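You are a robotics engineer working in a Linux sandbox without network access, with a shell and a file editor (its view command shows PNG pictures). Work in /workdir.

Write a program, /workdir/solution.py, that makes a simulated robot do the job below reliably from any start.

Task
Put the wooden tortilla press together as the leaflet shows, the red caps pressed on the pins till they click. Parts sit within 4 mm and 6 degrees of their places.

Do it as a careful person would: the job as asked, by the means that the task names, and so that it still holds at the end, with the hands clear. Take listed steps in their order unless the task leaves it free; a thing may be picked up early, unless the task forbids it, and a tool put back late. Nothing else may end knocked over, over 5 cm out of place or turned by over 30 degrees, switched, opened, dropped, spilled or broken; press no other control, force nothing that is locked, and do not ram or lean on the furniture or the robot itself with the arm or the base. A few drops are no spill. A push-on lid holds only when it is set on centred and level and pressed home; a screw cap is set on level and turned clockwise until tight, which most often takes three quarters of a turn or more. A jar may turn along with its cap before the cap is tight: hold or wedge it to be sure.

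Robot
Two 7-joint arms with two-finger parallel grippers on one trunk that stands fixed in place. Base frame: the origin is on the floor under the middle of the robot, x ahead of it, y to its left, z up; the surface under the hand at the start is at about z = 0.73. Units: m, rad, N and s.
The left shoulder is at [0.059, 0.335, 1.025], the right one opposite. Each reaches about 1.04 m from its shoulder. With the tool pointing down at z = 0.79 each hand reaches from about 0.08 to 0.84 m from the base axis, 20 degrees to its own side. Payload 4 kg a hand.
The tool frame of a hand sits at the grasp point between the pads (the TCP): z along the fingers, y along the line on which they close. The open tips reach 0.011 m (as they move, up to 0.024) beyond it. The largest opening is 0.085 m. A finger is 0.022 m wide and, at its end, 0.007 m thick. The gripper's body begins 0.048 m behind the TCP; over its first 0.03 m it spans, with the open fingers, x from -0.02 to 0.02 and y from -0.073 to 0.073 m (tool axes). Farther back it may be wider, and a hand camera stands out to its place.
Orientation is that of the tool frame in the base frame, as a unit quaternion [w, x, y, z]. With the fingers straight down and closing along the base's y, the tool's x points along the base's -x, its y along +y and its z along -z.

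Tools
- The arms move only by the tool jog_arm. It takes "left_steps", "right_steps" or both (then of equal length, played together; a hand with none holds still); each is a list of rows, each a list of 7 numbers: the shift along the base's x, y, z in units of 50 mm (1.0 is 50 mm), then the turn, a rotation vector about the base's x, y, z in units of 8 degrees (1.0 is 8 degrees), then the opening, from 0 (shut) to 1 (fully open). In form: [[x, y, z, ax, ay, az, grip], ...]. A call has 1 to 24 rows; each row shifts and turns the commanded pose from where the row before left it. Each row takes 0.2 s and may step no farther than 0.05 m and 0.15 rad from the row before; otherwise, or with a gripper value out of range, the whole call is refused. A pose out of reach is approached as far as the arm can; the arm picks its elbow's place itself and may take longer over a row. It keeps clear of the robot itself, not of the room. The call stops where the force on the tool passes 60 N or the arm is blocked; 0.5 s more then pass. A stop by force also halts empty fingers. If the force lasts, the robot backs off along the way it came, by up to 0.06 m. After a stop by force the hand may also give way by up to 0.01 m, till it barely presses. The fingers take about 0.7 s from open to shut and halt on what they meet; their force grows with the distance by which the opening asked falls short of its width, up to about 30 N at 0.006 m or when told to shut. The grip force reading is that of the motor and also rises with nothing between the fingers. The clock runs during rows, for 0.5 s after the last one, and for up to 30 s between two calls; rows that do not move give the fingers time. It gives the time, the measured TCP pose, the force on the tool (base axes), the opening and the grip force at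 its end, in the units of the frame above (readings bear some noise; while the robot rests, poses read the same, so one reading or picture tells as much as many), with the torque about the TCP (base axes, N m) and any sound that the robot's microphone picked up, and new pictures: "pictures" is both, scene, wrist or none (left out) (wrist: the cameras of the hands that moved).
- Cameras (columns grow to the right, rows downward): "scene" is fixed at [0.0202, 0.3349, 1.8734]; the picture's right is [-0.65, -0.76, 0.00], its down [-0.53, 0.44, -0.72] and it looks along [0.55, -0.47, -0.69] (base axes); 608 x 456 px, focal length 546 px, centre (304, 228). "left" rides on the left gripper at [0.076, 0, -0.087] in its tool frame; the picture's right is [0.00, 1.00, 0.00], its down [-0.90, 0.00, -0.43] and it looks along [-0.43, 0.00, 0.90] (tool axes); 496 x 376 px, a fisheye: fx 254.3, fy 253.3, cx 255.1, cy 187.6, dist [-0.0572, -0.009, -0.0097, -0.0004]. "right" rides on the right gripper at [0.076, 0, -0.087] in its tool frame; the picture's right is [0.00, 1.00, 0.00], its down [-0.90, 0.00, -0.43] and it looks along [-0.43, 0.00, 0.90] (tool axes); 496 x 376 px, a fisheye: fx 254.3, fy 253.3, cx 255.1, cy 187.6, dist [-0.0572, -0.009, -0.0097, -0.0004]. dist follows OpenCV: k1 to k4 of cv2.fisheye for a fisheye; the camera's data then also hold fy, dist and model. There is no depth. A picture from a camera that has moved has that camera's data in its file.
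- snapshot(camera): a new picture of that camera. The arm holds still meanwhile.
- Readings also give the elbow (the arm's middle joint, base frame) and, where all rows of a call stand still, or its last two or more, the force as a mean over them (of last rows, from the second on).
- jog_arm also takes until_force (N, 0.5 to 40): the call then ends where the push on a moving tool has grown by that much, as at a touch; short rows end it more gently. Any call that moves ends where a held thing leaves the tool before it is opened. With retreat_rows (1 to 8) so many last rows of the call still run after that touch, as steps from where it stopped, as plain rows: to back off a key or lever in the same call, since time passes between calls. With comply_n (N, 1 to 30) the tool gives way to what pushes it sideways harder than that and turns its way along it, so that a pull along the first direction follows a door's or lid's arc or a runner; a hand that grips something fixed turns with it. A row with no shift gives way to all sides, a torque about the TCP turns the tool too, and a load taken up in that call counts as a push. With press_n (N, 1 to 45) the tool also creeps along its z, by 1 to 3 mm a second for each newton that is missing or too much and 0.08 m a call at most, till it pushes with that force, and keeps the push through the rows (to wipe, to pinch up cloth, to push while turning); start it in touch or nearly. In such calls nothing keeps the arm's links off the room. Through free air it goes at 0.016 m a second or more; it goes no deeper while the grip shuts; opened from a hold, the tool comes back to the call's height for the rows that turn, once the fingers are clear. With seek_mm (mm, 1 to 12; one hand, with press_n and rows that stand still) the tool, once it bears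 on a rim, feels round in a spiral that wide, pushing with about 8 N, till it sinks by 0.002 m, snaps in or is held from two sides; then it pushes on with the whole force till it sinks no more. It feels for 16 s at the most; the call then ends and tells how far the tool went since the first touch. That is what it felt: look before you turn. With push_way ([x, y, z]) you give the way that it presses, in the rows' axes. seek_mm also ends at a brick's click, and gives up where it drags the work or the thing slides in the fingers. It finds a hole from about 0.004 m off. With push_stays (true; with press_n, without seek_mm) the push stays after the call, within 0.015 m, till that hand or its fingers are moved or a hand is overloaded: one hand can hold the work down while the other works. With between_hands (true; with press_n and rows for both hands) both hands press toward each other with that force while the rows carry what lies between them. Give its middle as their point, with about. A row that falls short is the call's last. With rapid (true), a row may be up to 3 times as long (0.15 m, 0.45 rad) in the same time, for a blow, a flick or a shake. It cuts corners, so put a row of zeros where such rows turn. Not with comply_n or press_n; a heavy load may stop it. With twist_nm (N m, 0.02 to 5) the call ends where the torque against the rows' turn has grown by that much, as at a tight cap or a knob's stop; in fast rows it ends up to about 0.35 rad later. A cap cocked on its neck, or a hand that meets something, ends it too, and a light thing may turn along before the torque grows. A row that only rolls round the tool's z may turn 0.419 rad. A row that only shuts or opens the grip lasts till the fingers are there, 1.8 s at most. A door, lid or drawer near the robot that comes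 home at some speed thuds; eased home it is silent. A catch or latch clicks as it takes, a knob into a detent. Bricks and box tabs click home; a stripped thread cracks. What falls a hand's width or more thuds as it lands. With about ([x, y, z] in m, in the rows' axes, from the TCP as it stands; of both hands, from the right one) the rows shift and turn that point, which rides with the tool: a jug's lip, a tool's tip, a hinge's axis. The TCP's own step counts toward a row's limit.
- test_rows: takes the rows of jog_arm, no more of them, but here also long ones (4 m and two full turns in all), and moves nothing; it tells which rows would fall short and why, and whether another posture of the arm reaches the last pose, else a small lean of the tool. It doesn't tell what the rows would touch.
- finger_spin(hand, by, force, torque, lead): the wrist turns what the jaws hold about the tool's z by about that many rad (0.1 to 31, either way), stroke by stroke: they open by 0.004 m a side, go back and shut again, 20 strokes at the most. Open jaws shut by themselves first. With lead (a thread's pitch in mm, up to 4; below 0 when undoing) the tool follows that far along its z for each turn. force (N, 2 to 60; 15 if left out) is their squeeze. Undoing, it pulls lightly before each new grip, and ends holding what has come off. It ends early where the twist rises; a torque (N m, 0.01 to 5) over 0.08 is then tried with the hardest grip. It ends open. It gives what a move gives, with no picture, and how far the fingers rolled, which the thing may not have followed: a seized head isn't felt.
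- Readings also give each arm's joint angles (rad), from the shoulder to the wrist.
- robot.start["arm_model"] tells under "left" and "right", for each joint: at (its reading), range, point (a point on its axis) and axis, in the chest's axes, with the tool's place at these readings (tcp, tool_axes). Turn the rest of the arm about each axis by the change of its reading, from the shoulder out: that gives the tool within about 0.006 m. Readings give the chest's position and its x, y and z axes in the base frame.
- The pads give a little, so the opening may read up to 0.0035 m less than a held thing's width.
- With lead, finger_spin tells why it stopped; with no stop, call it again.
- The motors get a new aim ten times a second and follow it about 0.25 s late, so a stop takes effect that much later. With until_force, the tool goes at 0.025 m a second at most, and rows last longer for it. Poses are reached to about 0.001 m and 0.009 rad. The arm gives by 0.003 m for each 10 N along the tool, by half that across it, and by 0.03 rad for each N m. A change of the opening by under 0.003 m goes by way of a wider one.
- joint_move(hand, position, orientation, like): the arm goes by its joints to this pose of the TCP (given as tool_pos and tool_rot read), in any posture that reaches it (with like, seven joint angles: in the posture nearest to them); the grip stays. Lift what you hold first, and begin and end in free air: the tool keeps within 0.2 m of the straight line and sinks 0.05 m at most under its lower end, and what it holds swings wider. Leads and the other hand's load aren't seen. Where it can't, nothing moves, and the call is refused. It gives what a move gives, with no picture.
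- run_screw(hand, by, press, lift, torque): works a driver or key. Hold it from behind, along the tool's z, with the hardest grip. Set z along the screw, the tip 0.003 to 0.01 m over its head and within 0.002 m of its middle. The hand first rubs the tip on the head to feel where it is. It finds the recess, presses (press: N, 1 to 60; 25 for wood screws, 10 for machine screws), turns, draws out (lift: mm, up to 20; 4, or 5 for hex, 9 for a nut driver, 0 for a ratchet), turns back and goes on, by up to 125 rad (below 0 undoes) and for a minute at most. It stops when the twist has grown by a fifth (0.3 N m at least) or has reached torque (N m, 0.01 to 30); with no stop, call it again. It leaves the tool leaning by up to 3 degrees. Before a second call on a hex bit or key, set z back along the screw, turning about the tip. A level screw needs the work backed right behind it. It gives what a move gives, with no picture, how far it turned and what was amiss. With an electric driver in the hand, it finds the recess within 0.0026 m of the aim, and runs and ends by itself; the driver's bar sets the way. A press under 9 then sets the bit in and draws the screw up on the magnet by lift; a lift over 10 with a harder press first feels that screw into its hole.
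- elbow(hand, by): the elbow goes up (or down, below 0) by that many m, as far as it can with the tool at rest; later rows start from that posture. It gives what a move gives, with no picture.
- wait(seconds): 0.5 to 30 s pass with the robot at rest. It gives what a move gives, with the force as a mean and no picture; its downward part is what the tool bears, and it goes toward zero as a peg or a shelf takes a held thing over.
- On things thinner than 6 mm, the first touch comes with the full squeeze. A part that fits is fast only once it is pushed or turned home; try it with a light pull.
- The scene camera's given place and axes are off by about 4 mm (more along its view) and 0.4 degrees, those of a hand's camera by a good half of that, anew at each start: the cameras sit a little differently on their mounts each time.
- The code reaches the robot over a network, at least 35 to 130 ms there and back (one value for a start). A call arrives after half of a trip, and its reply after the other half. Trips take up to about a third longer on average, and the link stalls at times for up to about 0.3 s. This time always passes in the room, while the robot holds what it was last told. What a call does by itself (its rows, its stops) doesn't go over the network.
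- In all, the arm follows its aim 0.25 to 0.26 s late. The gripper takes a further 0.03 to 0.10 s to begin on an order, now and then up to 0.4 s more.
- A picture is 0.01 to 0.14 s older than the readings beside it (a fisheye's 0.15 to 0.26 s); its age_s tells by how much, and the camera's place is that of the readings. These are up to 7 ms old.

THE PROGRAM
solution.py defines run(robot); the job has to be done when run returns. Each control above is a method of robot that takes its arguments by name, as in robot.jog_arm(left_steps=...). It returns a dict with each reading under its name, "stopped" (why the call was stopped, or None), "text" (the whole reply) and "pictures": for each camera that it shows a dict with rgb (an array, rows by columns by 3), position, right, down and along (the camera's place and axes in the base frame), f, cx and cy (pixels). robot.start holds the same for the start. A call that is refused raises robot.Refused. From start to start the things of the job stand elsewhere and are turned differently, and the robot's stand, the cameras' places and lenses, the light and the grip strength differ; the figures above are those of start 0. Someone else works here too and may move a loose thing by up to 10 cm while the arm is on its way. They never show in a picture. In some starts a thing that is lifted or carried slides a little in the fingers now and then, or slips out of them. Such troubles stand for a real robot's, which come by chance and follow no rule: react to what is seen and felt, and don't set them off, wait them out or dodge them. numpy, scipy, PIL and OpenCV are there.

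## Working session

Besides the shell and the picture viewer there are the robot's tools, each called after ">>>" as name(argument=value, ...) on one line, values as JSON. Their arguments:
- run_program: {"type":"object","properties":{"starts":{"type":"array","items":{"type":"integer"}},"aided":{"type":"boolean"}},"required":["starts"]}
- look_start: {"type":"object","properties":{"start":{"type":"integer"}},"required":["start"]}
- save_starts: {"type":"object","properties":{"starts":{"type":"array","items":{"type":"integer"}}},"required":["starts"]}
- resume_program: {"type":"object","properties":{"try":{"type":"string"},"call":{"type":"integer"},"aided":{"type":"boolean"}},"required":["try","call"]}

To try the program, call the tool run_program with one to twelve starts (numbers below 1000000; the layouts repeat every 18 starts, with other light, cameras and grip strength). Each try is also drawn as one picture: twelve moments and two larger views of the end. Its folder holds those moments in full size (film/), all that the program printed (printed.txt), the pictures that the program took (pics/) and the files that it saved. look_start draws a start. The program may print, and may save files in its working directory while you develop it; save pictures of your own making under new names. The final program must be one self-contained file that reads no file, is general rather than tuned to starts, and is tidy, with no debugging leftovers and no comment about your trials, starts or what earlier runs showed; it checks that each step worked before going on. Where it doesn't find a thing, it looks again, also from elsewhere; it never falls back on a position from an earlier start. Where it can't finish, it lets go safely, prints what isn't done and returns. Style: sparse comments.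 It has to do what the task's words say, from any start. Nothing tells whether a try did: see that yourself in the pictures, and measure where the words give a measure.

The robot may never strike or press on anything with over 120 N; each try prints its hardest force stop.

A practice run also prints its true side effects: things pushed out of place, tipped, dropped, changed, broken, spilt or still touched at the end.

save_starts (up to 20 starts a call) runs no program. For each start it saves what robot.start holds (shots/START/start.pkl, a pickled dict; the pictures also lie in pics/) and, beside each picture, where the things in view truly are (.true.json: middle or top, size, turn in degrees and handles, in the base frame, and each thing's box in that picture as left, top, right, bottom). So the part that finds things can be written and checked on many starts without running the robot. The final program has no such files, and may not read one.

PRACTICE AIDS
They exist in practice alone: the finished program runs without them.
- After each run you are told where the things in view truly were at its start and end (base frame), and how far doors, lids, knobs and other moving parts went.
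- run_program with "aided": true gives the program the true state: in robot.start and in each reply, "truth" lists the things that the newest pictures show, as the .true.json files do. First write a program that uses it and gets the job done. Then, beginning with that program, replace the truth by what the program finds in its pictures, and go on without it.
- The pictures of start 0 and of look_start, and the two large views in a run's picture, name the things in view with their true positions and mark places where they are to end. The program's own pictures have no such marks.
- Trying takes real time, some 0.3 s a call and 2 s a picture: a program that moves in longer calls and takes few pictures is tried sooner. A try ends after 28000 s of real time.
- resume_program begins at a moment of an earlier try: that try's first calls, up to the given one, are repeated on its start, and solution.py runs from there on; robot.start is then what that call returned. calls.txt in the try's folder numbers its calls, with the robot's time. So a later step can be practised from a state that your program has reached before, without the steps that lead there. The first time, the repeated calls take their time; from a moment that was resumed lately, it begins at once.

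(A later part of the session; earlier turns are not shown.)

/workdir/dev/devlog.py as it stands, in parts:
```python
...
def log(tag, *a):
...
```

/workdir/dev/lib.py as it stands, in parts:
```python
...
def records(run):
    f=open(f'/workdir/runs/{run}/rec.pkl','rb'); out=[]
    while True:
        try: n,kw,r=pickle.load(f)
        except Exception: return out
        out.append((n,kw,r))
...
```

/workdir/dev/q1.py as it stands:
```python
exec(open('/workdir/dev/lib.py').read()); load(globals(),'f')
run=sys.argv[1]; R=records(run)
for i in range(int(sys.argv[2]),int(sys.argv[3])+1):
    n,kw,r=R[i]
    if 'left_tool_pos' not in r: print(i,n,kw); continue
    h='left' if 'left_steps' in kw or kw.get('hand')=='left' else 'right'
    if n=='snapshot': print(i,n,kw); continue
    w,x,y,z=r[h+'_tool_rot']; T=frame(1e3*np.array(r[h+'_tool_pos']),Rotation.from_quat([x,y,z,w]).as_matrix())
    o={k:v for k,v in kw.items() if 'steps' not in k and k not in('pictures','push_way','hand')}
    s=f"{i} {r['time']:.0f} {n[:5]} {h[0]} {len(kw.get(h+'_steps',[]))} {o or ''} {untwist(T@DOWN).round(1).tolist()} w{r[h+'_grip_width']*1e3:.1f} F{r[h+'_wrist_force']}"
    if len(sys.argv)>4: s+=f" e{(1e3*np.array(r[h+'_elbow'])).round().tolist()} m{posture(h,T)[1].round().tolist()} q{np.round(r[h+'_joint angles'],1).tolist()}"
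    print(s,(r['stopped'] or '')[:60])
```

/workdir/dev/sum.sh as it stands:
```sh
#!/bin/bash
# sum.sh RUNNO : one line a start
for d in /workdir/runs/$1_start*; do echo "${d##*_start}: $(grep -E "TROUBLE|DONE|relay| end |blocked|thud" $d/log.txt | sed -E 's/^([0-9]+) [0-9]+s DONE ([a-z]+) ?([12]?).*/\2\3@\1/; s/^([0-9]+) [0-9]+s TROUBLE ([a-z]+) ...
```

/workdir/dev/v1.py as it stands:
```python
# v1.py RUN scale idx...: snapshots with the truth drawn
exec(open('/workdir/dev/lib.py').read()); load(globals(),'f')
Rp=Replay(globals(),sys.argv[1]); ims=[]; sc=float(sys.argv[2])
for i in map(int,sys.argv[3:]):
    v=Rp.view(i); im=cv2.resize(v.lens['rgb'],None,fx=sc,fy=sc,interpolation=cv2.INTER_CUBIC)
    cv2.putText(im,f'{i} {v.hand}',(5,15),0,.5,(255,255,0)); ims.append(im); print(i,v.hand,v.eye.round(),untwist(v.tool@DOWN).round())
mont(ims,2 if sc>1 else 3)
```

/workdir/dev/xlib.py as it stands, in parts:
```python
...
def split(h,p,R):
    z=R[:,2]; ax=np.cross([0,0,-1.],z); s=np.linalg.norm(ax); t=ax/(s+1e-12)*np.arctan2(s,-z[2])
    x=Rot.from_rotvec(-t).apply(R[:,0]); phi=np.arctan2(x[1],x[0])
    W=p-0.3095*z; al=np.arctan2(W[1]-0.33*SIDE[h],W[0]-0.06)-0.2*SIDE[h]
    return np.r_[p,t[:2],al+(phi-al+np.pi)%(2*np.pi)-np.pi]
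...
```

>>> run_program(starts=[110,112,115,9,122,123,124,125,109,48,66,49], aided=true)

```text
start 110: the program ran to its end; ended at 965 s after 368 calls; force stops 0; side effects: wp pin0 is still touched; picture: runs/017_start110/film.png
truly, at the start (base frame, m): wooden press base middle [0.61, 0.128, 0.797], turned -90.0 degrees; wooden press lid middle [0.658, 0.474, 0.765], turned -14.0 degrees; iron saddle middle [0.639, 0.27, 0.752], turned 16.0 degrees; dark press lever middle [0.558, 0.0, 0.762], turned -88.0 degrees; hinge pin middle [0.697, -0.133, 0.762], turned -5.0 degrees; hinge pin middle [0.637, -0.134, 0.762], turned -5.0 degrees; red pin cap middle [0.566, -0.132, 0.762], turned 0.0 degrees; red pin cap middle [0.506, -0.132, 0.762], turned 0.0 degrees; white prep board middle [0.61, 0.128, 0.746], turned -90.0 degrees; dial middle [0.54, -0.51, 0.948], turned to 0.0 degrees (shut 0.0, open 355.0); kitchen timer middle [0.54, -0.51, 0.917], turned -100.0 degrees
truly, at the end (base frame, m): wooden press base middle [0.688, 0.081, 0.8], turned 0.0 degrees; wooden press lid middle [0.686, 0.107, 0.794], turned -1.0 degrees; iron saddle middle [0.677, 0.265, 0.752], turned 41.0 degrees; dark press lever middle [0.66, -0.091, 0.758], turned -85.0 degrees; hinge pin middle [0.335, 0.34, 1.008], turned 87.0 degrees; hinge pin middle [0.767, -0.149, 0.762], turned 10.0 degrees; red pin cap middle [0.699, -0.16, 0.762], turned -169.0 degrees; red pin cap middle [0.641, -0.172, 0.762], turned -169.0 degrees; dial middle [0.54, -0.51, 0.948], turned to 0.0 degrees (shut 0.0, open 355.0); kitchen timer middle [0.54, -0.51, 0.917], turned -100.0 degrees
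truly, parts that move: dial turns from 0 (shut) to 355 (open) degrees: 0 at the start, 0 to 0 on the way, 0 at the end
Not fitted: pin 1, cap 1, saddle, lever, pin 2, cap 2; something is in the way.

start 112: the program ran to its end; ended at 742 s after 360 calls; force stops 0; side effects: none; picture: runs/017_start112/film.png
truly, at the start (base frame, m): wooden press base middle [0.543, 0.12, 0.797], turned -90.0 degrees; wooden press lid middle [0.627, 0.458, 0.765], turned 103.0 degrees; iron saddle middle [0.738, 0.25, 0.752], turned 162.0 degrees; dark press lever middle [0.499, -0.032, 0.757], turned -106.0 degrees; hinge pin middle [0.702, -0.163, 0.762], turned -10.0 degrees; hinge pin middle [0.642, -0.158, 0.762], turned -10.0 degrees; red pin cap middle [0.572, -0.15, 0.762], turned -5.0 degrees; red pin cap middle [0.512, -0.144, 0.762], turned -5.0 degrees; dial middle [0.59, -0.51, 0.948], turned to 0.0 degrees (shut 0.0, open 355.0); kitchen timer middle [0.59, -0.51, 0.917], turned -100.0 degrees; white prep board middle [0.64, 0.106, 0.746], turned -95.0 degrees
truly, at the end (base frame, m): wooden press base middle [0.543, 0.12, 0.797], turned -90.0 degrees; wooden press lid middle [0.57, 0.12, 0.793], turned -90.0 degrees; iron saddle middle [0.559, 0.12, 0.814], turned -90.0 degrees; dark press lever middle [0.545, 0.121, 0.836], turned -90.0 degrees; hinge pin middle [0.658, 0.125, 0.787], turned 0.0 degrees; red pin cap middle [0.428, 0.076, 0.836], turned 0.0 degrees; red pin cap middle [0.658, 0.078, 0.787], turned 0.0 degrees; dial middle [0.59, -0.51, 0.948], turned to 0.0 degrees (shut 0.0, open 355.0); kitchen timer middle [0.59, -0.51, 0.917], turned -100.0 degrees
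truly, parts that move: dial turns from 0 (shut) to 355 (open) degrees: 0 at the start, 0 to 0 on the way, 0 at the end

start 115: the program ran to its end; ended at 633 s after 294 calls; force stops 0; side effects: none; picture: runs/017_start115/film.png
truly, at the start (base frame, m): wooden press base middle [0.712, 0.03, 0.797], turned -90.0 degrees; wooden press lid middle [0.667, 0.357, 0.765], turned 162.0 degrees; iron saddle middle [0.723, 0.164, 0.752], turned 69.0 degrees; dark press lever middle [0.51, -0.203, 0.744], turned -8.0 degrees; hinge pin middle [0.797, -0.232, 0.762], turned -6.0 degrees; hinge pin middle [0.737, -0.232, 0.762], turned -6.0 degrees; red pin cap middle [0.666, -0.23, 0.762], turned 0.0 degrees; red pin cap middle [0.606, -0.23, 0.762], turned 0.0 degrees; white prep board middle [0.712, 0.03, 0.746], turned -90.0 degrees; dial middle [0.64, -0.66, 0.948], turned to 0.0 degrees (shut 0.0, open 355.0)
truly, at the end (base frame, m): wooden press base middle [0.712, 0.03, 0.797], turned -90.0 degrees; wooden press lid middle [0.738, 0.03, 0.793], turned -90.0 degrees; iron saddle middle [0.727, 0.03, 0.814], turned 90.0 degrees; dark press lever middle [0.714, 0.03, 0.836], turned -90.0 degrees; hinge pin middle [0.827, 0.034, 0.787], turned -180.0 degrees; red pin cap middle [0.827, -0.014, 0.787], turned 0.0 degrees; red pin cap middle [0.597, -0.013, 0.836], turned 0.0 degrees
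truly, parts that move: dial turns from 0 (shut) to 355 (open) degrees: 0 at the start, 0 to 0 on the way, 0 at the end

start 9: the program ran to its end; ended at 626 s after 296 calls; force stops 0; side effects: none; picture: runs/017_start9/film.png
truly, at the start (base frame, m): wooden press base middle [0.702, -0.05, 0.797], turned -91.0 degrees; wooden press lid middle [0.701, 0.263, 0.765], turned -132.0 degrees; iron saddle middle [0.752, 0.074, 0.752], turned -81.0 degrees; dark press lever middle [0.702, -0.195, 0.762], turned -91.0 degrees; hinge pin middle [0.784, -0.313, 0.762], turned -6.0 degrees; hinge pin middle [0.724, -0.312, 0.762], turned -6.0 degrees; red pin cap middle [0.653, -0.309, 0.762], turned -1.0 degrees; red pin cap middle [0.593, -0.308, 0.762], turned -1.0 degrees; dial middle [0.64, -0.71, 0.948], turned to 0.0 degrees (shut 0.0, open 355.0); kitchen timer middle [0.64, -0.71, 0.917], turned -100.0 degrees; white prep board middle [0.702, -0.05, 0.746], turned -91.0 degrees
truly, at the end (base frame, m): wooden press base middle [0.702, -0.05, 0.797], turned -91.0 degrees; wooden press lid middle [0.729, -0.05, 0.793], turned -91.0 degrees; iron saddle middle [0.717, -0.05, 0.814], turned -91.0 degrees; dark press lever middle [0.703, -0.05, 0.836], turned -91.0 degrees; hinge pin middle [0.817, -0.047, 0.787], turned -1.0 degrees; red pin cap middle [0.816, -0.095, 0.787], turned -1.0 degrees; red pin cap middle [0.586, -0.092, 0.836], turned -1.0 degrees
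truly, parts that move: dial turns from 0 (shut) to 355 (open) degrees: 0 at the start, 0 to 0 on the way, 0 at the end

start 122: the program ran to its end; ended at 744 s after 340 calls; force stops 0; side effects: none; picture: runs/017_start122/film.png
truly, at the start (base frame, m): wooden press base middle [0.549, 0.125, 0.797], turned 99.0 degrees; wooden press lid middle [0.556, 0.457, 0.765], turned 93.0 degrees; iron saddle middle [0.48, 0.297, 0.752], turned 48.0 degrees; dark press lever middle [0.574, -0.027, 0.756], turned -90.0 degrees; hinge pin middle [0.701, -0.103, 0.762], turned -5.0 degrees; hinge pin middle [0.641, -0.103, 0.762], turned -5.0 degrees; red pin cap middle [0.57, -0.101, 0.762], turned 0.0 degrees; red pin cap middle [0.51, -0.101, 0.762], turned 0.0 degrees; white prep board middle [0.617, 0.159, 0.746], turned -90.0 degrees; dial middle [0.54, -0.51, 0.948], turned to 0.0 degrees (shut 0.0, open 355.0); kitchen timer middle [0.54, -0.51, 0.917], turned -100.0 degrees
truly, at the end (base frame, m): wooden press base middle [0.549, 0.125, 0.797], turned 99.0 degrees; wooden press lid middle [0.523, 0.121, 0.793], turned 99.0 degrees; iron saddle middle [0.535, 0.122, 0.814], turned 99.0 degrees; dark press lever middle [0.547, 0.125, 0.836], turned 99.0 degrees; hinge pin middle [0.663, 0.139, 0.836], turned 9.0 degrees; red pin cap middle [0.656, 0.186, 0.836], turned -171.0 degrees; red pin cap middle [0.429, 0.15, 0.787], turned -171.0 degrees; dial middle [0.54, -0.51, 0.948], turned to 0.0 degrees (shut 0.0, open 355.0); kitchen timer middle [0.54, -0.51, 0.917], turned -100.0 degrees
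truly, parts that move: dial turns from 0 (shut) to 355 (open) degrees: 0 at the start, 0 to 0 on the way, 0 at the end; kitchen scale tare button slides from 0 (shut) to 2 (open) mm: -0 at the start, -0 to -0 on the way, -0 at the end

start 123: the program ran to its end; ended at 1036 s after 430 calls; force stops 0; side effects: none; picture: runs/017_start123/film.png
truly, at the start (base frame, m): wooden press base middle [0.664, 0.127, 0.797], turned -91.0 degrees; wooden press lid middle [0.605, 0.42, 0.765], turned 104.0 degrees; iron saddle middle [0.671, 0.276, 0.752], turned -80.0 degrees; dark press lever middle [0.698, -0.022, 0.762], turned -93.0 degrees; hinge pin middle [0.746, -0.136, 0.762], turned -6.0 degrees; hinge pin middle [0.686, -0.135, 0.762], turned -6.0 degrees; red pin cap middle [0.615, -0.132, 0.762], turned -1.0 degrees; red pin cap middle [0.555, -0.132, 0.762], turned -1.0 degrees; white prep board middle [0.664, 0.127, 0.746], turned -91.0 degrees; dial middle [0.59, -0.56, 0.948], turned to 0.0 degrees (shut 0.0, open 355.0); kitchen timer middle [0.59, -0.56, 0.917], turned -100.0 degrees
truly, at the end (base frame, m): wooden press base middle [0.838, 0.259, 0.792], turned 39.0 degrees; wooden press lid middle [0.822, 0.281, 0.789], turned 39.0 degrees; iron saddle middle [0.599, 0.283, 0.752], turned -73.0 degrees; dark press lever middle [0.58, -0.029, 0.762], turned -84.0 degrees; hinge pin middle [0.633, 0.313, 0.763], turned -64.0 degrees; hinge pin middle [0.738, 0.326, 0.789], turned 131.0 degrees; red pin cap middle [0.598, -0.128, 0.762], turned 7.0 degrees; red pin cap middle [0.538, -0.136, 0.762], turned 7.0 degrees; dial middle [0.59, -0.56, 0.948], turned to 0.0 degrees (shut 0.0, open 355.0); kitchen timer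 middle [0.59, -0.56, 0.917], turned -100.0 degrees
truly, parts that move: dial turns from 0 (shut) to 355 (open) degrees: 0 at the start, 0 to 0 on the way, 0 at the end; kitchen scale tare button slides from 0 (shut) to 2 (open) mm: -0 at the start, -0 to -0 on the way, -0 at the end
Not fitted: pin 1, cap 1, saddle, lever, pin 2, cap 2; the pin has slid too far in the fingers.

start 124: the program ran to its end; ended at 2591 s after 1035 calls; force stops 0; side effects: none; picture: runs/017_start124/film.png
truly, at the start (base frame, m): wooden press base middle [0.664, 0.022, 0.797], turned -91.0 degrees; wooden press lid middle [0.621, 0.34, 0.765], turned -148.0 degrees; iron saddle middle [0.53, 0.17, 0.752], turned -173.0 degrees; dark press lever middle [0.494, -0.151, 0.754], turned 70.0 degrees; hinge pin middle [0.743, -0.242, 0.762], turned -7.0 degrees; hinge pin middle [0.683, -0.241, 0.762], turned -7.0 degrees; red pin cap middle [0.613, -0.237, 0.762], turned -1.0 degrees; red pin cap middle [0.553, -0.236, 0.762], turned -1.0 degrees; white prep board middle [0.664, 0.022, 0.746], turned -91.0 degrees
truly, at the end (base frame, m): wooden press base middle [0.664, 0.022, 0.797], turned -91.0 degrees; wooden press lid middle [0.691, 0.021, 0.793], turned -91.0 degrees; iron saddle middle [0.679, 0.02, 0.814], turned 89.0 degrees; dark press lever middle [0.665, 0.024, 0.836], turned -90.0 degrees; hinge pin middle [0.557, 0.164, 0.751], turned -170.0 degrees; red pin cap middle [0.778, -0.024, 0.787], turned -1.0 degrees; red pin cap middle [0.553, -0.236, 0.762], turned -1.0 degrees
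truly, parts that move: dial turns from 0 (shut) to 355 (open) degrees: 0 at the start, 0 to 0 on the way, 0 at the end
Not fitted: pin 2, cap 2; the pin is nowhere to be seen.

start 125: the program ran to its end; ended at 1002 s after 469 calls; force stops 0; side effects: none; picture: runs/017_start125/film.png
truly, at the start (base frame, m): wooden press base middle [0.601, 0.075, 0.797], turned -93.0 degrees; wooden press lid middle [0.511, 0.32, 0.765], turned -18.0 degrees; iron saddle middle [0.67, 0.198, 0.752], turned -60.0 degrees; dark press lever middle [0.596, -0.07, 0.762], turned -93.0 degrees; hinge pin middle [0.673, -0.191, 0.762], turned -8.0 degrees; hinge pin middle [0.613, -0.188, 0.762], turned -8.0 degrees; red pin cap middle [0.542, -0.182, 0.762], turned -3.0 degrees; red pin cap middle [0.482, -0.179, 0.762], turned -3.0 degrees; white prep board middle [0.601, 0.075, 0.746], turned -93.0 degrees; dial middle [0.54, -0.61, 0.948], turned to 0.0 degrees (shut 0.0, open 355.0)
truly, at the end (base frame, m): wooden press base middle [0.598, 0.072, 0.797], turned -95.0 degrees; wooden press lid middle [0.625, 0.07, 0.793], turned -96.0 degrees; iron saddle middle [0.613, 0.071, 0.814], turned -96.0 degrees; dark press lever middle [0.6, 0.072, 0.836], turned -95.0 degrees; hinge pin middle [0.713, 0.065, 0.787], turned 175.0 degrees; red pin cap middle [0.48, 0.039, 0.836], turned -5.0 degrees; red pin cap middle [0.708, 0.018, 0.787], turned -5.0 degrees; dial middle [0.54, -0.61, 0.948], turned to 0.0 degrees (shut 0.0, open 355.0); kitchen timer middle [0.54, -0.61, 0.917], turned -100.0 degrees
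truly, parts that move: dial turns from 0 (shut) to 355 (open) degrees: 0 at the start, 0 to 0 on the way, 0 at the end

start 109: the program ran to its end; ended at 829 s after 365 calls; force stops 0; side effects: wp cap1 is still touched; picture: runs/017_start109/film.png
truly, at the start (base frame, m): wooden press base middle [0.491, 0.09, 0.796], turned 2.0 degrees; wooden press lid middle [0.53, 0.411, 0.765], turned 38.0 degrees; iron saddle middle [0.641, 0.2, 0.752], turned 119.0 degrees; dark press lever middle [0.617, -0.096, 0.762], turned -89.0 degrees; hinge pin middle [0.703, -0.211, 0.762], turned -4.0 degrees; hinge pin middle [0.643, -0.212, 0.762], turned -4.0 degrees; red pin cap middle [0.572, -0.212, 0.762], turned 1.0 degrees; red pin cap middle [0.512, -0.213, 0.762], turned 1.0 degrees; white prep board middle [0.612, 0.049, 0.746], turned -89.0 degrees; dial middle [0.54, -0.66, 0.948], turned to 0.0 degrees (shut 0.0, open 355.0); kitchen timer middle [0.54, -0.66, 0.917], turned -100.0 degrees
truly, at the end (base frame, m): wooden press base middle [0.495, 0.091, 0.796], turned -3.0 degrees; wooden press lid middle [0.497, 0.118, 0.792], turned -3.0 degrees; iron saddle middle [0.641, 0.2, 0.752], turned 119.0 degrees; dark press lever middle [0.617, -0.096, 0.762], turned -89.0 degrees; hinge pin middle [0.497, 0.207, 0.785], turned 63.0 degrees; hinge pin middle [0.643, -0.212, 0.762], turned 3.0 degrees; red pin cap middle [0.572, -0.212, 0.762], turned 2.0 degrees; red pin cap middle [0.572, 0.201, 0.789], turned 69.0 degrees; white prep board middle [0.612, 0.049, 0.746], turned -89.0 degrees; press leaflet middle [0.94, 0.055, 0.863], turned -91.0 degrees
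truly, parts that move: dial turns from 0 (shut) to 355 (open) degrees: 0 at the start, 0 to 0 on the way, 0 at the end
Not fitted: pin 1, cap 1, saddle, lever, pin 2, cap 2; the right hand has no clear way.

start 48: the program ran to its end; ended at 2321 s after 908 calls; force stops 0; side effects: none; picture: runs/017_start48/film.png
truly, at the start (base frame, m): wooden press base middle [0.607, 0.064, 0.797], turned -90.0 degrees; wooden press lid middle [0.521, 0.359, 0.765], turned 60.0 degrees; iron saddle middle [0.701, 0.181, 0.752], turned -98.0 degrees; dark press lever middle [0.61, -0.081, 0.762], turned -90.0 degrees; hinge pin middle [0.693, -0.197, 0.762], turned -5.0 degrees; hinge pin middle [0.633, -0.198, 0.762], turned -5.0 degrees; red pin cap middle [0.563, -0.196, 0.762], turned 0.0 degrees; red pin cap middle [0.503, -0.196, 0.762], turned 0.0 degrees; white prep board middle [0.607, 0.064, 0.746], turned -90.0 degrees; dial middle [0.54, -0.61, 0.948], turned to 0.0 degrees (shut 0.0, open 355.0); kitchen timer middle [0.54, -0.61, 0.917], turned -100.0 degrees
truly, at the end (base frame, m): wooden press base middle [0.607, 0.064, 0.797], turned -90.0 degrees; wooden press lid middle [0.635, 0.062, 0.793], turned -89.0 degrees; iron saddle middle [0.624, 0.061, 0.814], turned -90.0 degrees; dark press lever middle [0.608, 0.063, 0.836], turned -90.0 degrees; hinge pin middle [0.61, 0.233, 0.751], turned -109.0 degrees; hinge pin middle [0.723, 0.068, 0.787], turned -180.0 degrees; red pin cap middle [0.502, -0.196, 0.762], turned 0.0 degrees; dial middle [0.54, -0.61, 0.948], turned to 0.0 degrees (shut 0.0, open 355.0); kitchen timer middle [0.54, -0.61, 0.917], turned -100.0 degrees
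truly, parts that move: dial turns from 0 (shut) to 355 (open) degrees: 0 at the start, 0 to 0 on the way, 0 at the end; kitchen scale tare button slides from 0 (shut) to 2 (open) mm: -0 at the start, -0 to -0 on the way, -0 at the end
Not fitted: pin 2, cap 2; the pin is nowhere to be seen.

start 66: the program ran to its end; ended at 829 s after 359 calls; force stops 0; side effects: none; picture: runs/017_start66/film.png
truly, at the start (base frame, m): wooden press base middle [0.607, 0.064, 0.797], turned -90.0 degrees; wooden press lid middle [0.521, 0.359, 0.765], turned 60.0 degrees; iron saddle middle [0.701, 0.181, 0.752], turned -98.0 degrees; dark press lever middle [0.61, -0.081, 0.762], turned -90.0 degrees; hinge pin middle [0.693, -0.197, 0.762], turned -5.0 degrees; hinge pin middle [0.633, -0.198, 0.762], turned -5.0 degrees; red pin cap middle [0.563, -0.196, 0.762], turned 0.0 degrees; red pin cap middle [0.503, -0.196, 0.762], turned 0.0 degrees; dial middle [0.54, -0.61, 0.948], turned to 0.0 degrees (shut 0.0, open 355.0); white prep board middle [0.607, 0.064, 0.746], turned -90.0 degrees; kitchen timer middle [0.54, -0.61, 0.917], turned -100.0 degrees
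truly, at the end (base frame, m): wooden press base middle [0.607, 0.064, 0.797], turned -90.0 degrees; wooden press lid middle [0.634, 0.064, 0.793], turned -90.0 degrees; iron saddle middle [0.622, 0.064, 0.814], turned 90.0 degrees; dark press lever middle [0.554, -0.041, 0.759], turned -88.0 degrees; hinge pin middle [0.722, 0.069, 0.787], turned 0.0 degrees; hinge pin middle [0.633, -0.198, 0.762], turned -1.0 degrees; red pin cap middle [0.722, 0.021, 0.787], turned 0.0 degrees; red pin cap middle [0.503, -0.196, 0.762], turned 0.0 degrees; dial middle [0.54, -0.61, 0.948], turned to 0.0 degrees (shut 0.0, open 355.0); kitchen timer middle [0.54, -0.61, 0.917], turned -100.0 degrees
truly, parts that move: dial turns from 0 (shut) to 355 (open) degrees: 0 at the start, 0 to 0 on the way, 0 at the end
Not fitted: lever, pin 2, cap 2; the lever cannot be reached.

start 49: the program ran to its end; ended at 605 s after 288 calls; force stops 0; side effects: none; picture: runs/017_start49/film.png
truly, at the start (base frame, m): wooden press base middle [0.605, 0.049, 0.797], turned -89.0 degrees; wooden press lid middle [0.594, 0.392, 0.765], turned -25.0 degrees; iron saddle middle [0.471, 0.188, 0.752], turned 140.0 degrees; dark press lever middle [0.608, -0.096, 0.762], turned -89.0 degrees; hinge pin middle [0.693, -0.212, 0.762], turned -5.0 degrees; hinge pin middle [0.633, -0.213, 0.762], turned -5.0 degrees; red pin cap middle [0.562, -0.212, 0.762], turned 1.0 degrees; red pin cap middle [0.502, -0.212, 0.762], turned 1.0 degrees; white prep board middle [0.605, 0.049, 0.746], turned -89.0 degrees
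truly, at the end (base frame, m): wooden press base middle [0.605, 0.049, 0.797], turned -89.0 degrees; wooden press lid middle [0.632, 0.05, 0.793], turned -90.0 degrees; iron saddle middle [0.62, 0.05, 0.814], turned 90.0 degrees; dark press lever middle [0.606, 0.048, 0.836], turned -89.0 degrees; hinge pin middle [0.72, 0.054, 0.787], turned 1.0 degrees; red pin cap middle [0.72, 0.007, 0.787], turned 1.0 degrees; red pin cap middle [0.49, 0.004, 0.836], turned 1.0 degrees; dial middle [0.54, -0.66, 0.948], turned to 0.0 degrees (shut 0.0, open 355.0); kitchen timer middle [0.54, -0.66, 0.917], turned -100.0 degrees
truly, parts that move: dial turns from 0 (shut) to 355 (open) degrees: 0 at the start, 0 to 0 on the way, 0 at the end
```

```bash
cd /workdir; dev/sum.sh 017 | cut -c1-560
```

```text
109: lid@60 pin1@99 [182 cap does not go in] [225 cap has slid too far in fingers] [226 right hand has no clear way] [244 right hand has no clear way] [244 right hand has no clear way] [268 right hand has no clear way] [278 right hand has no clear way] [278 right hand has no clear way] [306 right hand has no clear way] [307 right hand has no clear way] [327 right hand has no clear way] [327 right hand has no clear way] [363 right hand has no clear way] [363 right hand has no clear way] END 829s 
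110: lid@53 [115 base moved] [202 base moved] [204 left arm was held up: ] [229 left arm was held up: ] [231 it slipped out of fingers] [322 something is in way] [324 left arm was held up: ] [358 left arm was held up: ] [366 something is in way] END 965s 
112: lid@59 pin1@100 cap1@166 [183 saddle moved] saddle@240 lever@282 pin2@320 cap2@356 END 742s 
115: lid@54 pin1@105 cap1@145 saddle@176 lever@216 pin2@258 cap2@290 END 633s 
122: [44 lid moved] lid@91 pin1@137 cap1@182 saddle@210 lever@257 pin2@292 cap2@336 END 744s 
123: lid@62 [129 something is in way] [148 base moved] [154 something is in way] [165 no camera can get a view] 170 415s ! jog_arm stopped in row 18 (left hand): held thing left tool [170 it slipped out of fingers] [317 pin has slid too far in fingers] [382 base moved] [404 pin has slid too far in fingers] END 1036s 
124: lid@59 pin1@96 cap1@130 saddle@168 lever@208 [237 left hand has no clear way] [243 no camera can get a view] [355 pin is nowhere to be seen] lever@429 [537 pin is nowhere to be seen] [656 pin is nowhere to be seen] [780 pin is nowhere to be seen] [869 pin is nowhere to be seen] lever@888 [1030 pin is nowhere to be seen] END 2591s 
125: lid@58 pin1@110 [179 cap does not go in] [234 cap does not go in] cap1@310 saddle@345 lever@385 pin2@424 cap2@465 END 1002s 
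48: lid@56 [95 pin has slid too far in fingers] pin1@186 cap1@223 saddle@251 lever@297 [355 pin is nowhere to be seen] [431 pin is nowhere to be seen] [520 pin is nowhere to be seen] [628 pin is nowhere to be seen] [706 pin is nowhere to be seen] [796 pin is nowhere to be seen] [891 pin is nowhere to be seen] END 2321s 
49: lid@54 pin1@96 cap1@130 saddle@163 lever@209 pin2@250 cap2@285 END 605s 
66: lid@58 pin1@100 cap1@137 saddle@170 [194 it slipped out of fingers] [228 lever moved] [256 lever cannot be reached] [287 lever cannot be reached] [306 lever cannot be reached] [323 lever cannot be reached] [339 lever cannot be reached] END 829s 
9: lid@58 pin1@97 cap1@138 saddle@171 lever@214 pin2@256 cap2@293 END 626s 
```

```bash
cd /workdir; cat > dev/lg.sh <<'E'
#!/bin/bash
# lg.sh RUN from to [tail] [grep -v pattern]
awk -v a=$2 -v b=$3 '$1>=a && $1<=b' /workdir/runs/$1/log.txt | grep -vE "${5:-misfit}" | sed -E 's/ each\[[^]]*\]//; s/ roll [-0-9.]+//; s/stopped in row [0-9]+ \(([lr])[a-z]+ hand\): the force on the tool changed.*/touch \1/; s/ (True|False)$//' | cut -c1-150 | tail -${4:-30}
E
chmod +x dev/lg.sh; dev/lg.sh 017_start110 62 115 26 "fit (base|pin)"; python dev/q1.py 017_start110 96 115 | grep -v snap | cut -c1-135
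```

```text
67 164s located pin 1 (697.1,-134.2,760.5) yaw -89.7 pitch 0.0 ERR(0.1,-1.2,-1.5)
67 164s plan pin 1 left 0.6 [-6.4, 0.0, 17.5, -0.0, -10.0, -0.0] [15.0, 0.0, 0.0] [5.0, 0.0, 0.0]
75 178s gripped left 22 [-1.3, -0.1, 0.0]
85 207s inhand pin 1 n268 e0.65 w0.54 c0.72 (723.9,223.0,787.7) yaw -89.4 pitch 0.6 ERR(-0.1,-2.0,3.7) [-0.4, -0.1, -0.6, 0.0, 0.6, -0.1]
85 207s inhand pin 1 n267 e0.65 w0.53 c0.72 (723.8,222.8,788.5) yaw -89.4 pitch 0.8 ERR(-0.2,-2.2,4.5) [-0.1, -0.1, -1.2, 0.0, 0.8, -0.1]
88 214s ! jog_arm touch l
90 233s ! jog_arm touch l
92 252s ! jog_arm touch l
97 257s inhand pin 1 n260 e0.63 w0.51 c0.80 (724.6,221.7,784.5) yaw -89.6 pitch -3.7 ERR(-0.4,-2.3,3.5) [-0.9, -0.0, 0.0, 0.0, -3.3, -0.0]
97 257s inhand pin 1 n260 e0.66 w0.56 c0.87 (724.8,222.6,782.7) yaw -89.4 pitch -5.5 ERR(-0.2,-1.4,1.7) [-1.8, -0.1, 0.7, 0.0, -5.1, -0.1]
101 260s inhand pin 1 n261 e0.59 w0.53 c0.80 (734.0,199.6,787.5) yaw -94.7 pitch 1.8 ERR(-1.0,-2.4,4.5) [-0.7, -0.0, -0.2, 0.0, -1.5, -0.1]
101 260s inhand pin 1 n263 e0.60 w0.55 c0.82 (734.3,200.6,785.5) yaw -94.5 pitch -0.1 ERR(-0.7,-1.4,2.5) [-1.8, -0.1, 0.6, 0.0, -3.4, -0.1]
101 260s inhand pin 1 n264 e0.59 w0.55 c0.86 (734.3,200.8,785.0) yaw -94.5 pitch -0.8 ERR(-0.7,-1.2,2.0) [-2.0, -0.1, 0.7, 0.0, -4.1, -0.1]
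104 267s ! jog_arm touch l
106 286s ! jog_arm touch l
108 305s ! jog_arm touch l
110 324s ! jog_arm touch l
115 330s TROUBLE pin 1 the base is not where it was
98 260 jog_a l 4  [735.1, 232.2, 803.6, -7.2, -14.2, -94.7] w21.7 F[0.7, -0.4, -1.2] 
99 260 elbow l 0 {'by': 0.2} [735.1, 232.2, 803.9, -7.2, -14.2, -94.7] w21.7 F[0.8, -0.7, -0.8] 
102 263 jog_a l 3  [733.6, 231.9, 804.7, -5.8, -12.7, -94.8] w21.7 F[1.0, -0.7, -1.0] 
103 264 elbow l 0 {'by': 0.2} [733.6, 231.9, 804.2, -5.8, -12.7, -94.8] w21.7 F[-0.3, -0.1, -0.7] 
104 267 jog_a l 12 {'until_force': 3} [734.3, 222.5, 803.8, -5.7, -13.1, -94.2] w21.7 F[0.5, 0.1, -0.2] stopped in row 12 (left hand): 
105 284 jog_a l 3 {'press_n': 3, 'seek_mm': 7} [736.0, 220.3, 810.0, -5.4, -12.6, -94.2] w21.7 F[1.2, 2.1, -1.7] 
106 286 jog_a l 15 {'until_force': 4.5} [736.0, 217.9, 810.5, -5.7, -12.9, -94.5] w21.7 F[-0.1, -0.1, -1.9] stopped in row 4 (left hand
107 303 jog_a l 3 {'press_n': 3, 'seek_mm': 7} [740.6, 214.4, 807.6, -5.2, -13.3, -94.7] w21.7 F[1.2, 2.3, -0.6] 
108 305 jog_a l 13 {'until_force': 4.5} [740.4, 210.9, 807.1, -5.0, -13.3, -94.6] w21.7 F[0.9, 0.8, -1.5] stopped in row 5 (left hand):
109 322 jog_a l 3 {'press_n': 3, 'seek_mm': 7} [745.4, 207.0, 809.7, -4.8, -13.2, -94.6] w21.7 F[0.3, 2.9, -1.7] 
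110 324 jog_a l 23 {'until_force': 4.5} [744.8, 198.5, 810.7, -5.0, -13.3, -94.5] w21.7 F[0.3, 0.5, -0.5] stopped in row 8 (left hand):
111 326 jog_a l 4  [747.1, 237.4, 808.7, -5.0, -13.3, -94.5] w21.7 F[-0.5, 0.5, -0.5] 
112 327 elbow l 0 {'by': 0.2} [747.0, 237.2, 808.8, -5.0, -13.3, -94.5] w21.7 F[0.1, 1.3, -0.4] 
113 330 jog_a r 9  [624.5, 89.6, 979.0, 39.8, 39.1, -171.2] w85.3 F[-0.3, 0.0, -0.5] 
```

```bash
cd /workdir; python - <<'E'
exec(open('/workdir/dev/lib.py').read())
R=records('017_start110')
for i in (85,97,101,115):
    print(i,[(t['name'][-4:],t['centre'],t['yaw'],t['tilt']) for t in R[i][2]['truth'] if t['name'][-4:] in('base',' lid') or (t['name'][-3:]=='pin' and t['centre'][2]>.77)])
for i in (89,105): print([l for l in R[i][2]['text'].split('\n') if 'seek' in l or 'felt' in l or 'spiral' in l or 'touch' in l])
E
python dev/q1.py 017_start110 86 95 | grep -v snap | cut -c1-125;  python dev/v1.py 017_start110 1.3 84 85 100 101
```

```text
85 [('base', [0.61, 0.128, 0.797], -90.0, 0), (' lid', [0.637, 0.128, 0.793], -90.0, 0), (' pin', [0.724, 0.225, 0.784], 137.0, 97)]
97 [('base', [0.612, 0.122, 0.797], -94.0, 0), (' lid', [0.638, 0.12, 0.793], -94.0, 0), (' pin', [0.725, 0.224, 0.781], 122.0, 101)]
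101 [('base', [0.612, 0.122, 0.797], -94.0, 0), (' lid', [0.638, 0.12, 0.793], -94.0, 0), (' pin', [0.735, 0.202, 0.783], 126.0, 98)]
115 [('base', [0.613, 0.114, 0.797], -101.0, 0), (' lid', [0.639, 0.109, 0.793], -101.0, 0), (' pin', [0.747, 0.207, 0.786], 114.0, 101)]
['the left tool went since the first touch: [0.0001, -0.0009, 0.0018]']
['the left tool went since the first touch: [0.0024, -0.0022, 0.0057]']
86 210 jog_a l 3  [723.6, 246.3, 804.0, -3.3, -11.7, -89.7] w21.7 F[0.1, 0.3, -0.9] 
87 212 jog_a l 11 {'until_force': 3} [724.1, 237.2, 803.7, -3.3, -11.0, -90.1] w21.7 F[0.3, 1.7, -0.6] 
88 214 jog_a l 15 {'until_force': 4.5} [724.9, 234.2, 804.0, -3.1, -10.8, -90.0] w21.7 F[0.2, -0.1, -0.5] stopped in row 5 (l
89 231 jog_a l 3 {'press_n': 3, 'seek_mm': 4} [724.2, 233.4, 805.9, -4.5, -10.2, -89.8] w21.7 F[-0.5, 3.2, 0.4] 
90 233 jog_a l 14 {'until_force': 4.5} [723.9, 230.5, 805.8, -4.0, -11.3, -89.9] w21.7 F[-1.3, 1.3, -0.9] stopped in row 4 (l
91 250 jog_a l 3 {'press_n': 3, 'seek_mm': 4} [723.0, 229.9, 804.5, -2.9, -11.6, -90.0] w21.7 F[0.2, 2.3, 0.1] 
92 252 jog_a l 13 {'until_force': 4.5} [722.9, 223.2, 803.8, -3.4, -11.4, -90.0] w21.7 F[-0.4, 0.4, -1.1] stopped in row 6 (l
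93 253 jog_a l 3  [722.9, 253.3, 804.2, -4.0, -11.3, -89.9] w21.7 F[0.8, 0.4, -1.4] 
94 254 elbow l 0 {'by': 0.2} [722.9, 252.9, 804.0, -3.8, -11.2, -90.0] w21.7 F[-0.1, -0.4, -1.1] 
95 257 jog_a r 9  [617.2, 109.1, 981.5, -24.4, -41.8, 143.3] w85.3 F[-0.2, 0.0, -0.4] 
84 left [712. 193. 908.] [722. 255. 804.  -4. -12. -90.]
85 right [ 513.   76. 1019.] [ 618.  105.  979.   39.   39. -171.]
100 left [720. 178. 911.] [735. 232. 804.  -7. -14. -95.]
101 right [ 518.  113. 1041.] [617. 109. 981. -24. -42. 143.]
```

View /workdir/pics/m0.png

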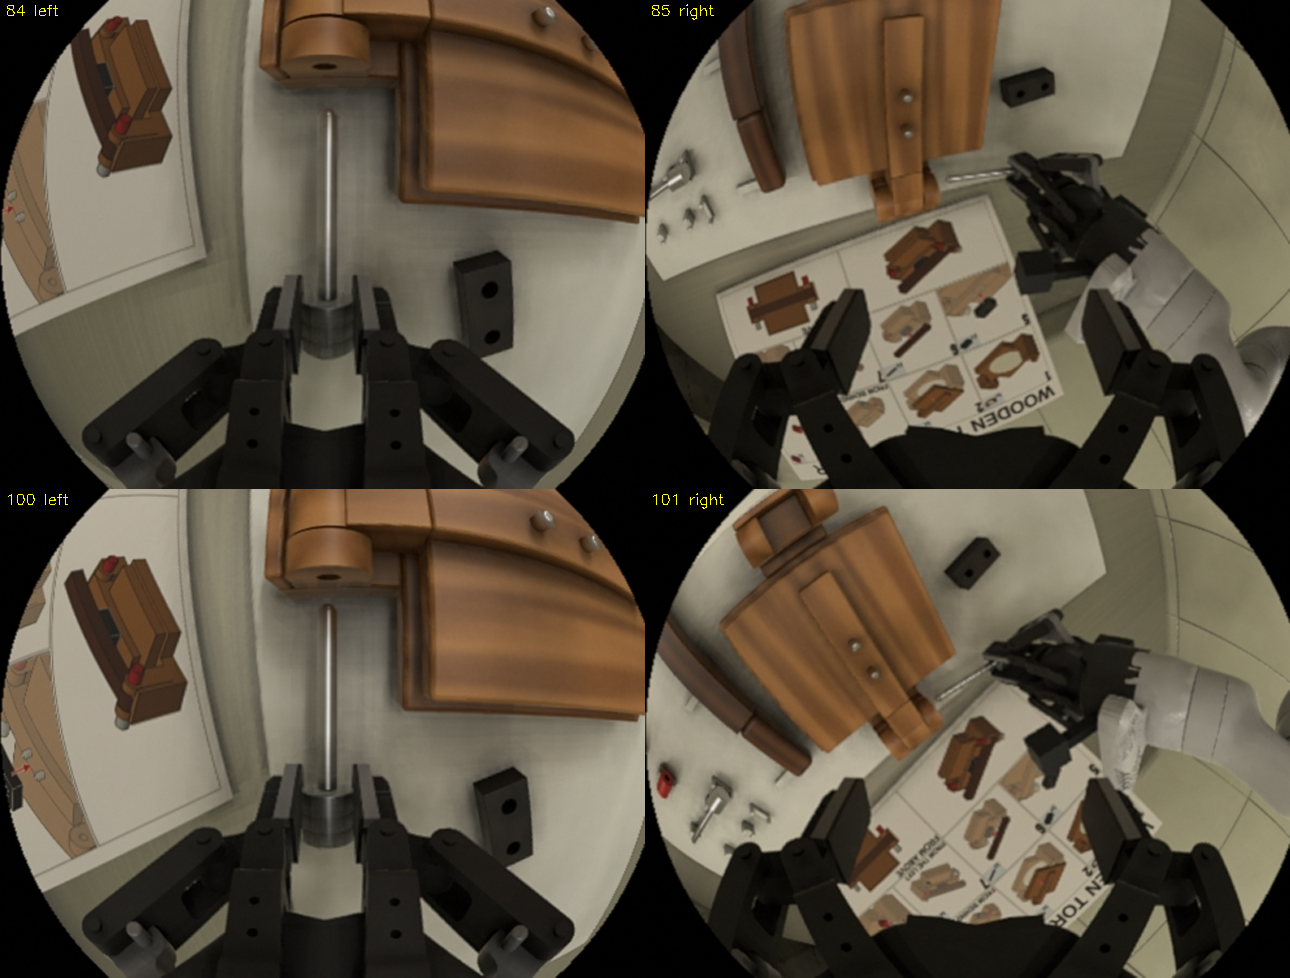

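```bash
cd /workdir; dev/lg.sh 017_start110 116 232 22 "fit (base|pin)|misfit|search"; echo; dev/lg.sh 017_start123 75 170 24 "fit (base|pin|lid)|misfit|search"
```

```text
142 386s inhand pin 1 n237 e0.63 w0.61 c0.92 (742.8,177.2,786.9) yaw -101.2 pitch 0.3 ERR(-0.2,0.2,-2.1) [-0.2, -0.0, 0.1, 0.0, 0.1, 0.0]
142 386s inhand pin 1 n237 e0.64 w0.62 c0.97 (742.9,177.4,786.6) yaw -101.2 pitch 0.5 ERR(-0.1,0.4,-2.4) [-0.5, -0.0, 0.4, 0.0, 0.3, -0.0]
144 391s ! jog_arm touch l
149 410s inhand pin 1 n241 e0.39 w0.41 c0.61 (741.4,179.3,791.4) yaw -101.4 pitch 5.8 ERR(-0.6,-2.7,7.4) [-1.2, -0.0, -0.2, 0.0, -2.4, -0.1]
149 410s inhand pin 1 n235 e0.64 w0.59 c0.97 (742.4,181.4,784.1) yaw -100.9 pitch -1.0 ERR(0.4,-0.6,0.1) [-4.5, 0.0, 2.8, 0.0, -9.2, -0.0]
152 417s ! jog_arm touch l
153 432s ! jog_arm stopped in row 3 (left hand): it sank and bears again, or is held from two sides; the comm []
154 433s ! jog_arm touch l
155 440s ! jog_arm stopped in row 3 (left hand): it sank and bears again, or is held from two sides; the comm []
156 442s ! jog_arm touch l
157 449s ! jog_arm stopped in row 3 (left hand): it sank and bears again, or is held from two sides; the comm []
158 451s ! jog_arm touch l
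177 487s located pin 1 (736.4,122.5,784.4) yaw -102.4 pitch 0.1 ERR(1.4,-0.5,-1.6)
177 487s plan pin 1 left 0.7 [-6.4, 0.0, 17.5, -0.0, -10.0, -0.0] [10.0, 0.0, 0.0] [10.0, 0.0, 0.0]
194 526s gripped left 22 [0.9, -0.3, -0.4]
202 540s TROUBLE pin 1 the base is not where it was
204 551s TROUBLE pin 1 the left arm was held up: 
222 593s located base (764.2,123.3,794.3) yaw 87.5 pitch -0.1 ERR(2.2,1.3,-2.7) -0.5 tilt 0
228 610s fit lid n585 e0.76 w0.73 c0.96 (764.3,150.5,792.5) yaw 87.8 pitch 0.1 ERR(0.3,0.5,-0.5) -0.2 tilt 0
229 612s TROUBLE pin 1 the left arm was held up: 
231 617s ! jog_arm stopped in row 8 (left hand): the held thing left the tool; the commanded pose is now the  []
231 617s TROUBLE pin 1 it slipped out of the fingers

75 189s located pin 1 (686.2,-136.3,761.2) yaw -90.9 pitch 0.0 ERR(0.2,-1.3,-0.8)
75 189s plan pin 1 left 0.6 [-6.4, 0.0, 17.5, -0.0, -10.0, -0.0] [15.0, 0.0, 0.0] [10.0, 0.0, 0.0]
82 205s gripped left 22 [0.0, 0.2, 0.1]
91 233s inhand pin 1 n274 e0.60 w0.44 c0.67 (778.6,221.3,787.3) yaw -91.0 pitch -0.5 ERR(0.6,-1.7,-0.7) [-0.5, 0.0, -0.5, -0.0, -0.5, 0.2]
91 233s inhand pin 1 n279 e0.63 w0.53 c0.71 (778.3,222.6,789.3) yaw -91.6 pitch 3.6 ERR(0.3,-0.4,1.3) [-1.8, 0.0, -0.6, -0.0, 3.5, 0.1]
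91 233s inhand pin 1 n279 e0.63 w0.54 c0.69 (778.4,223.1,788.7) yaw -91.7 pitch 3.8 ERR(0.4,0.1,0.7) [-2.5, 0.0, 0.0, -0.0, 3.8, 0.1]
117 286s located pin 1 (781.0,146.0,785.6) yaw -90.2 pitch 1.6 ERR(2.0,-1.0,-1.4)
117 286s plan pin 1 left 0.2 [-4.0, 0.0, 11.0, -0.0, 0.0, 0.0] [15.0, 0.0, 0.0] [15.0, 0.0, 0.0]
126 301s gripped left 22 [0.1, 0.5, -0.1]
129 307s ! jog_arm touch l
129 307s TROUBLE pin 1 something is in the way
141 336s located base (675.2,189.1,805.2) yaw 4.5 pitch 0.3 ERR(0.2,0.1,-0.8) 0.5 tilt 7
148 349s TROUBLE pin 1 the base is not where it was
154 370s ! jog_arm touch l
154 370s TROUBLE pin 1 something is in the way
165 394s located base (833.3,431.5,798.8) yaw -152.3 pitch 4.0 ERR(-3.7,-9.5,8.8) 0.7 tilt 3
165 394s TROUBLE pin 1 no camera can get a view
170 415s ! jog_arm stopped in row 18 (left hand): the held thing left the tool; the commanded pose is now the ['heard: thud']
170 415s TROUBLE pin 1 it slipped out of the fingers
```

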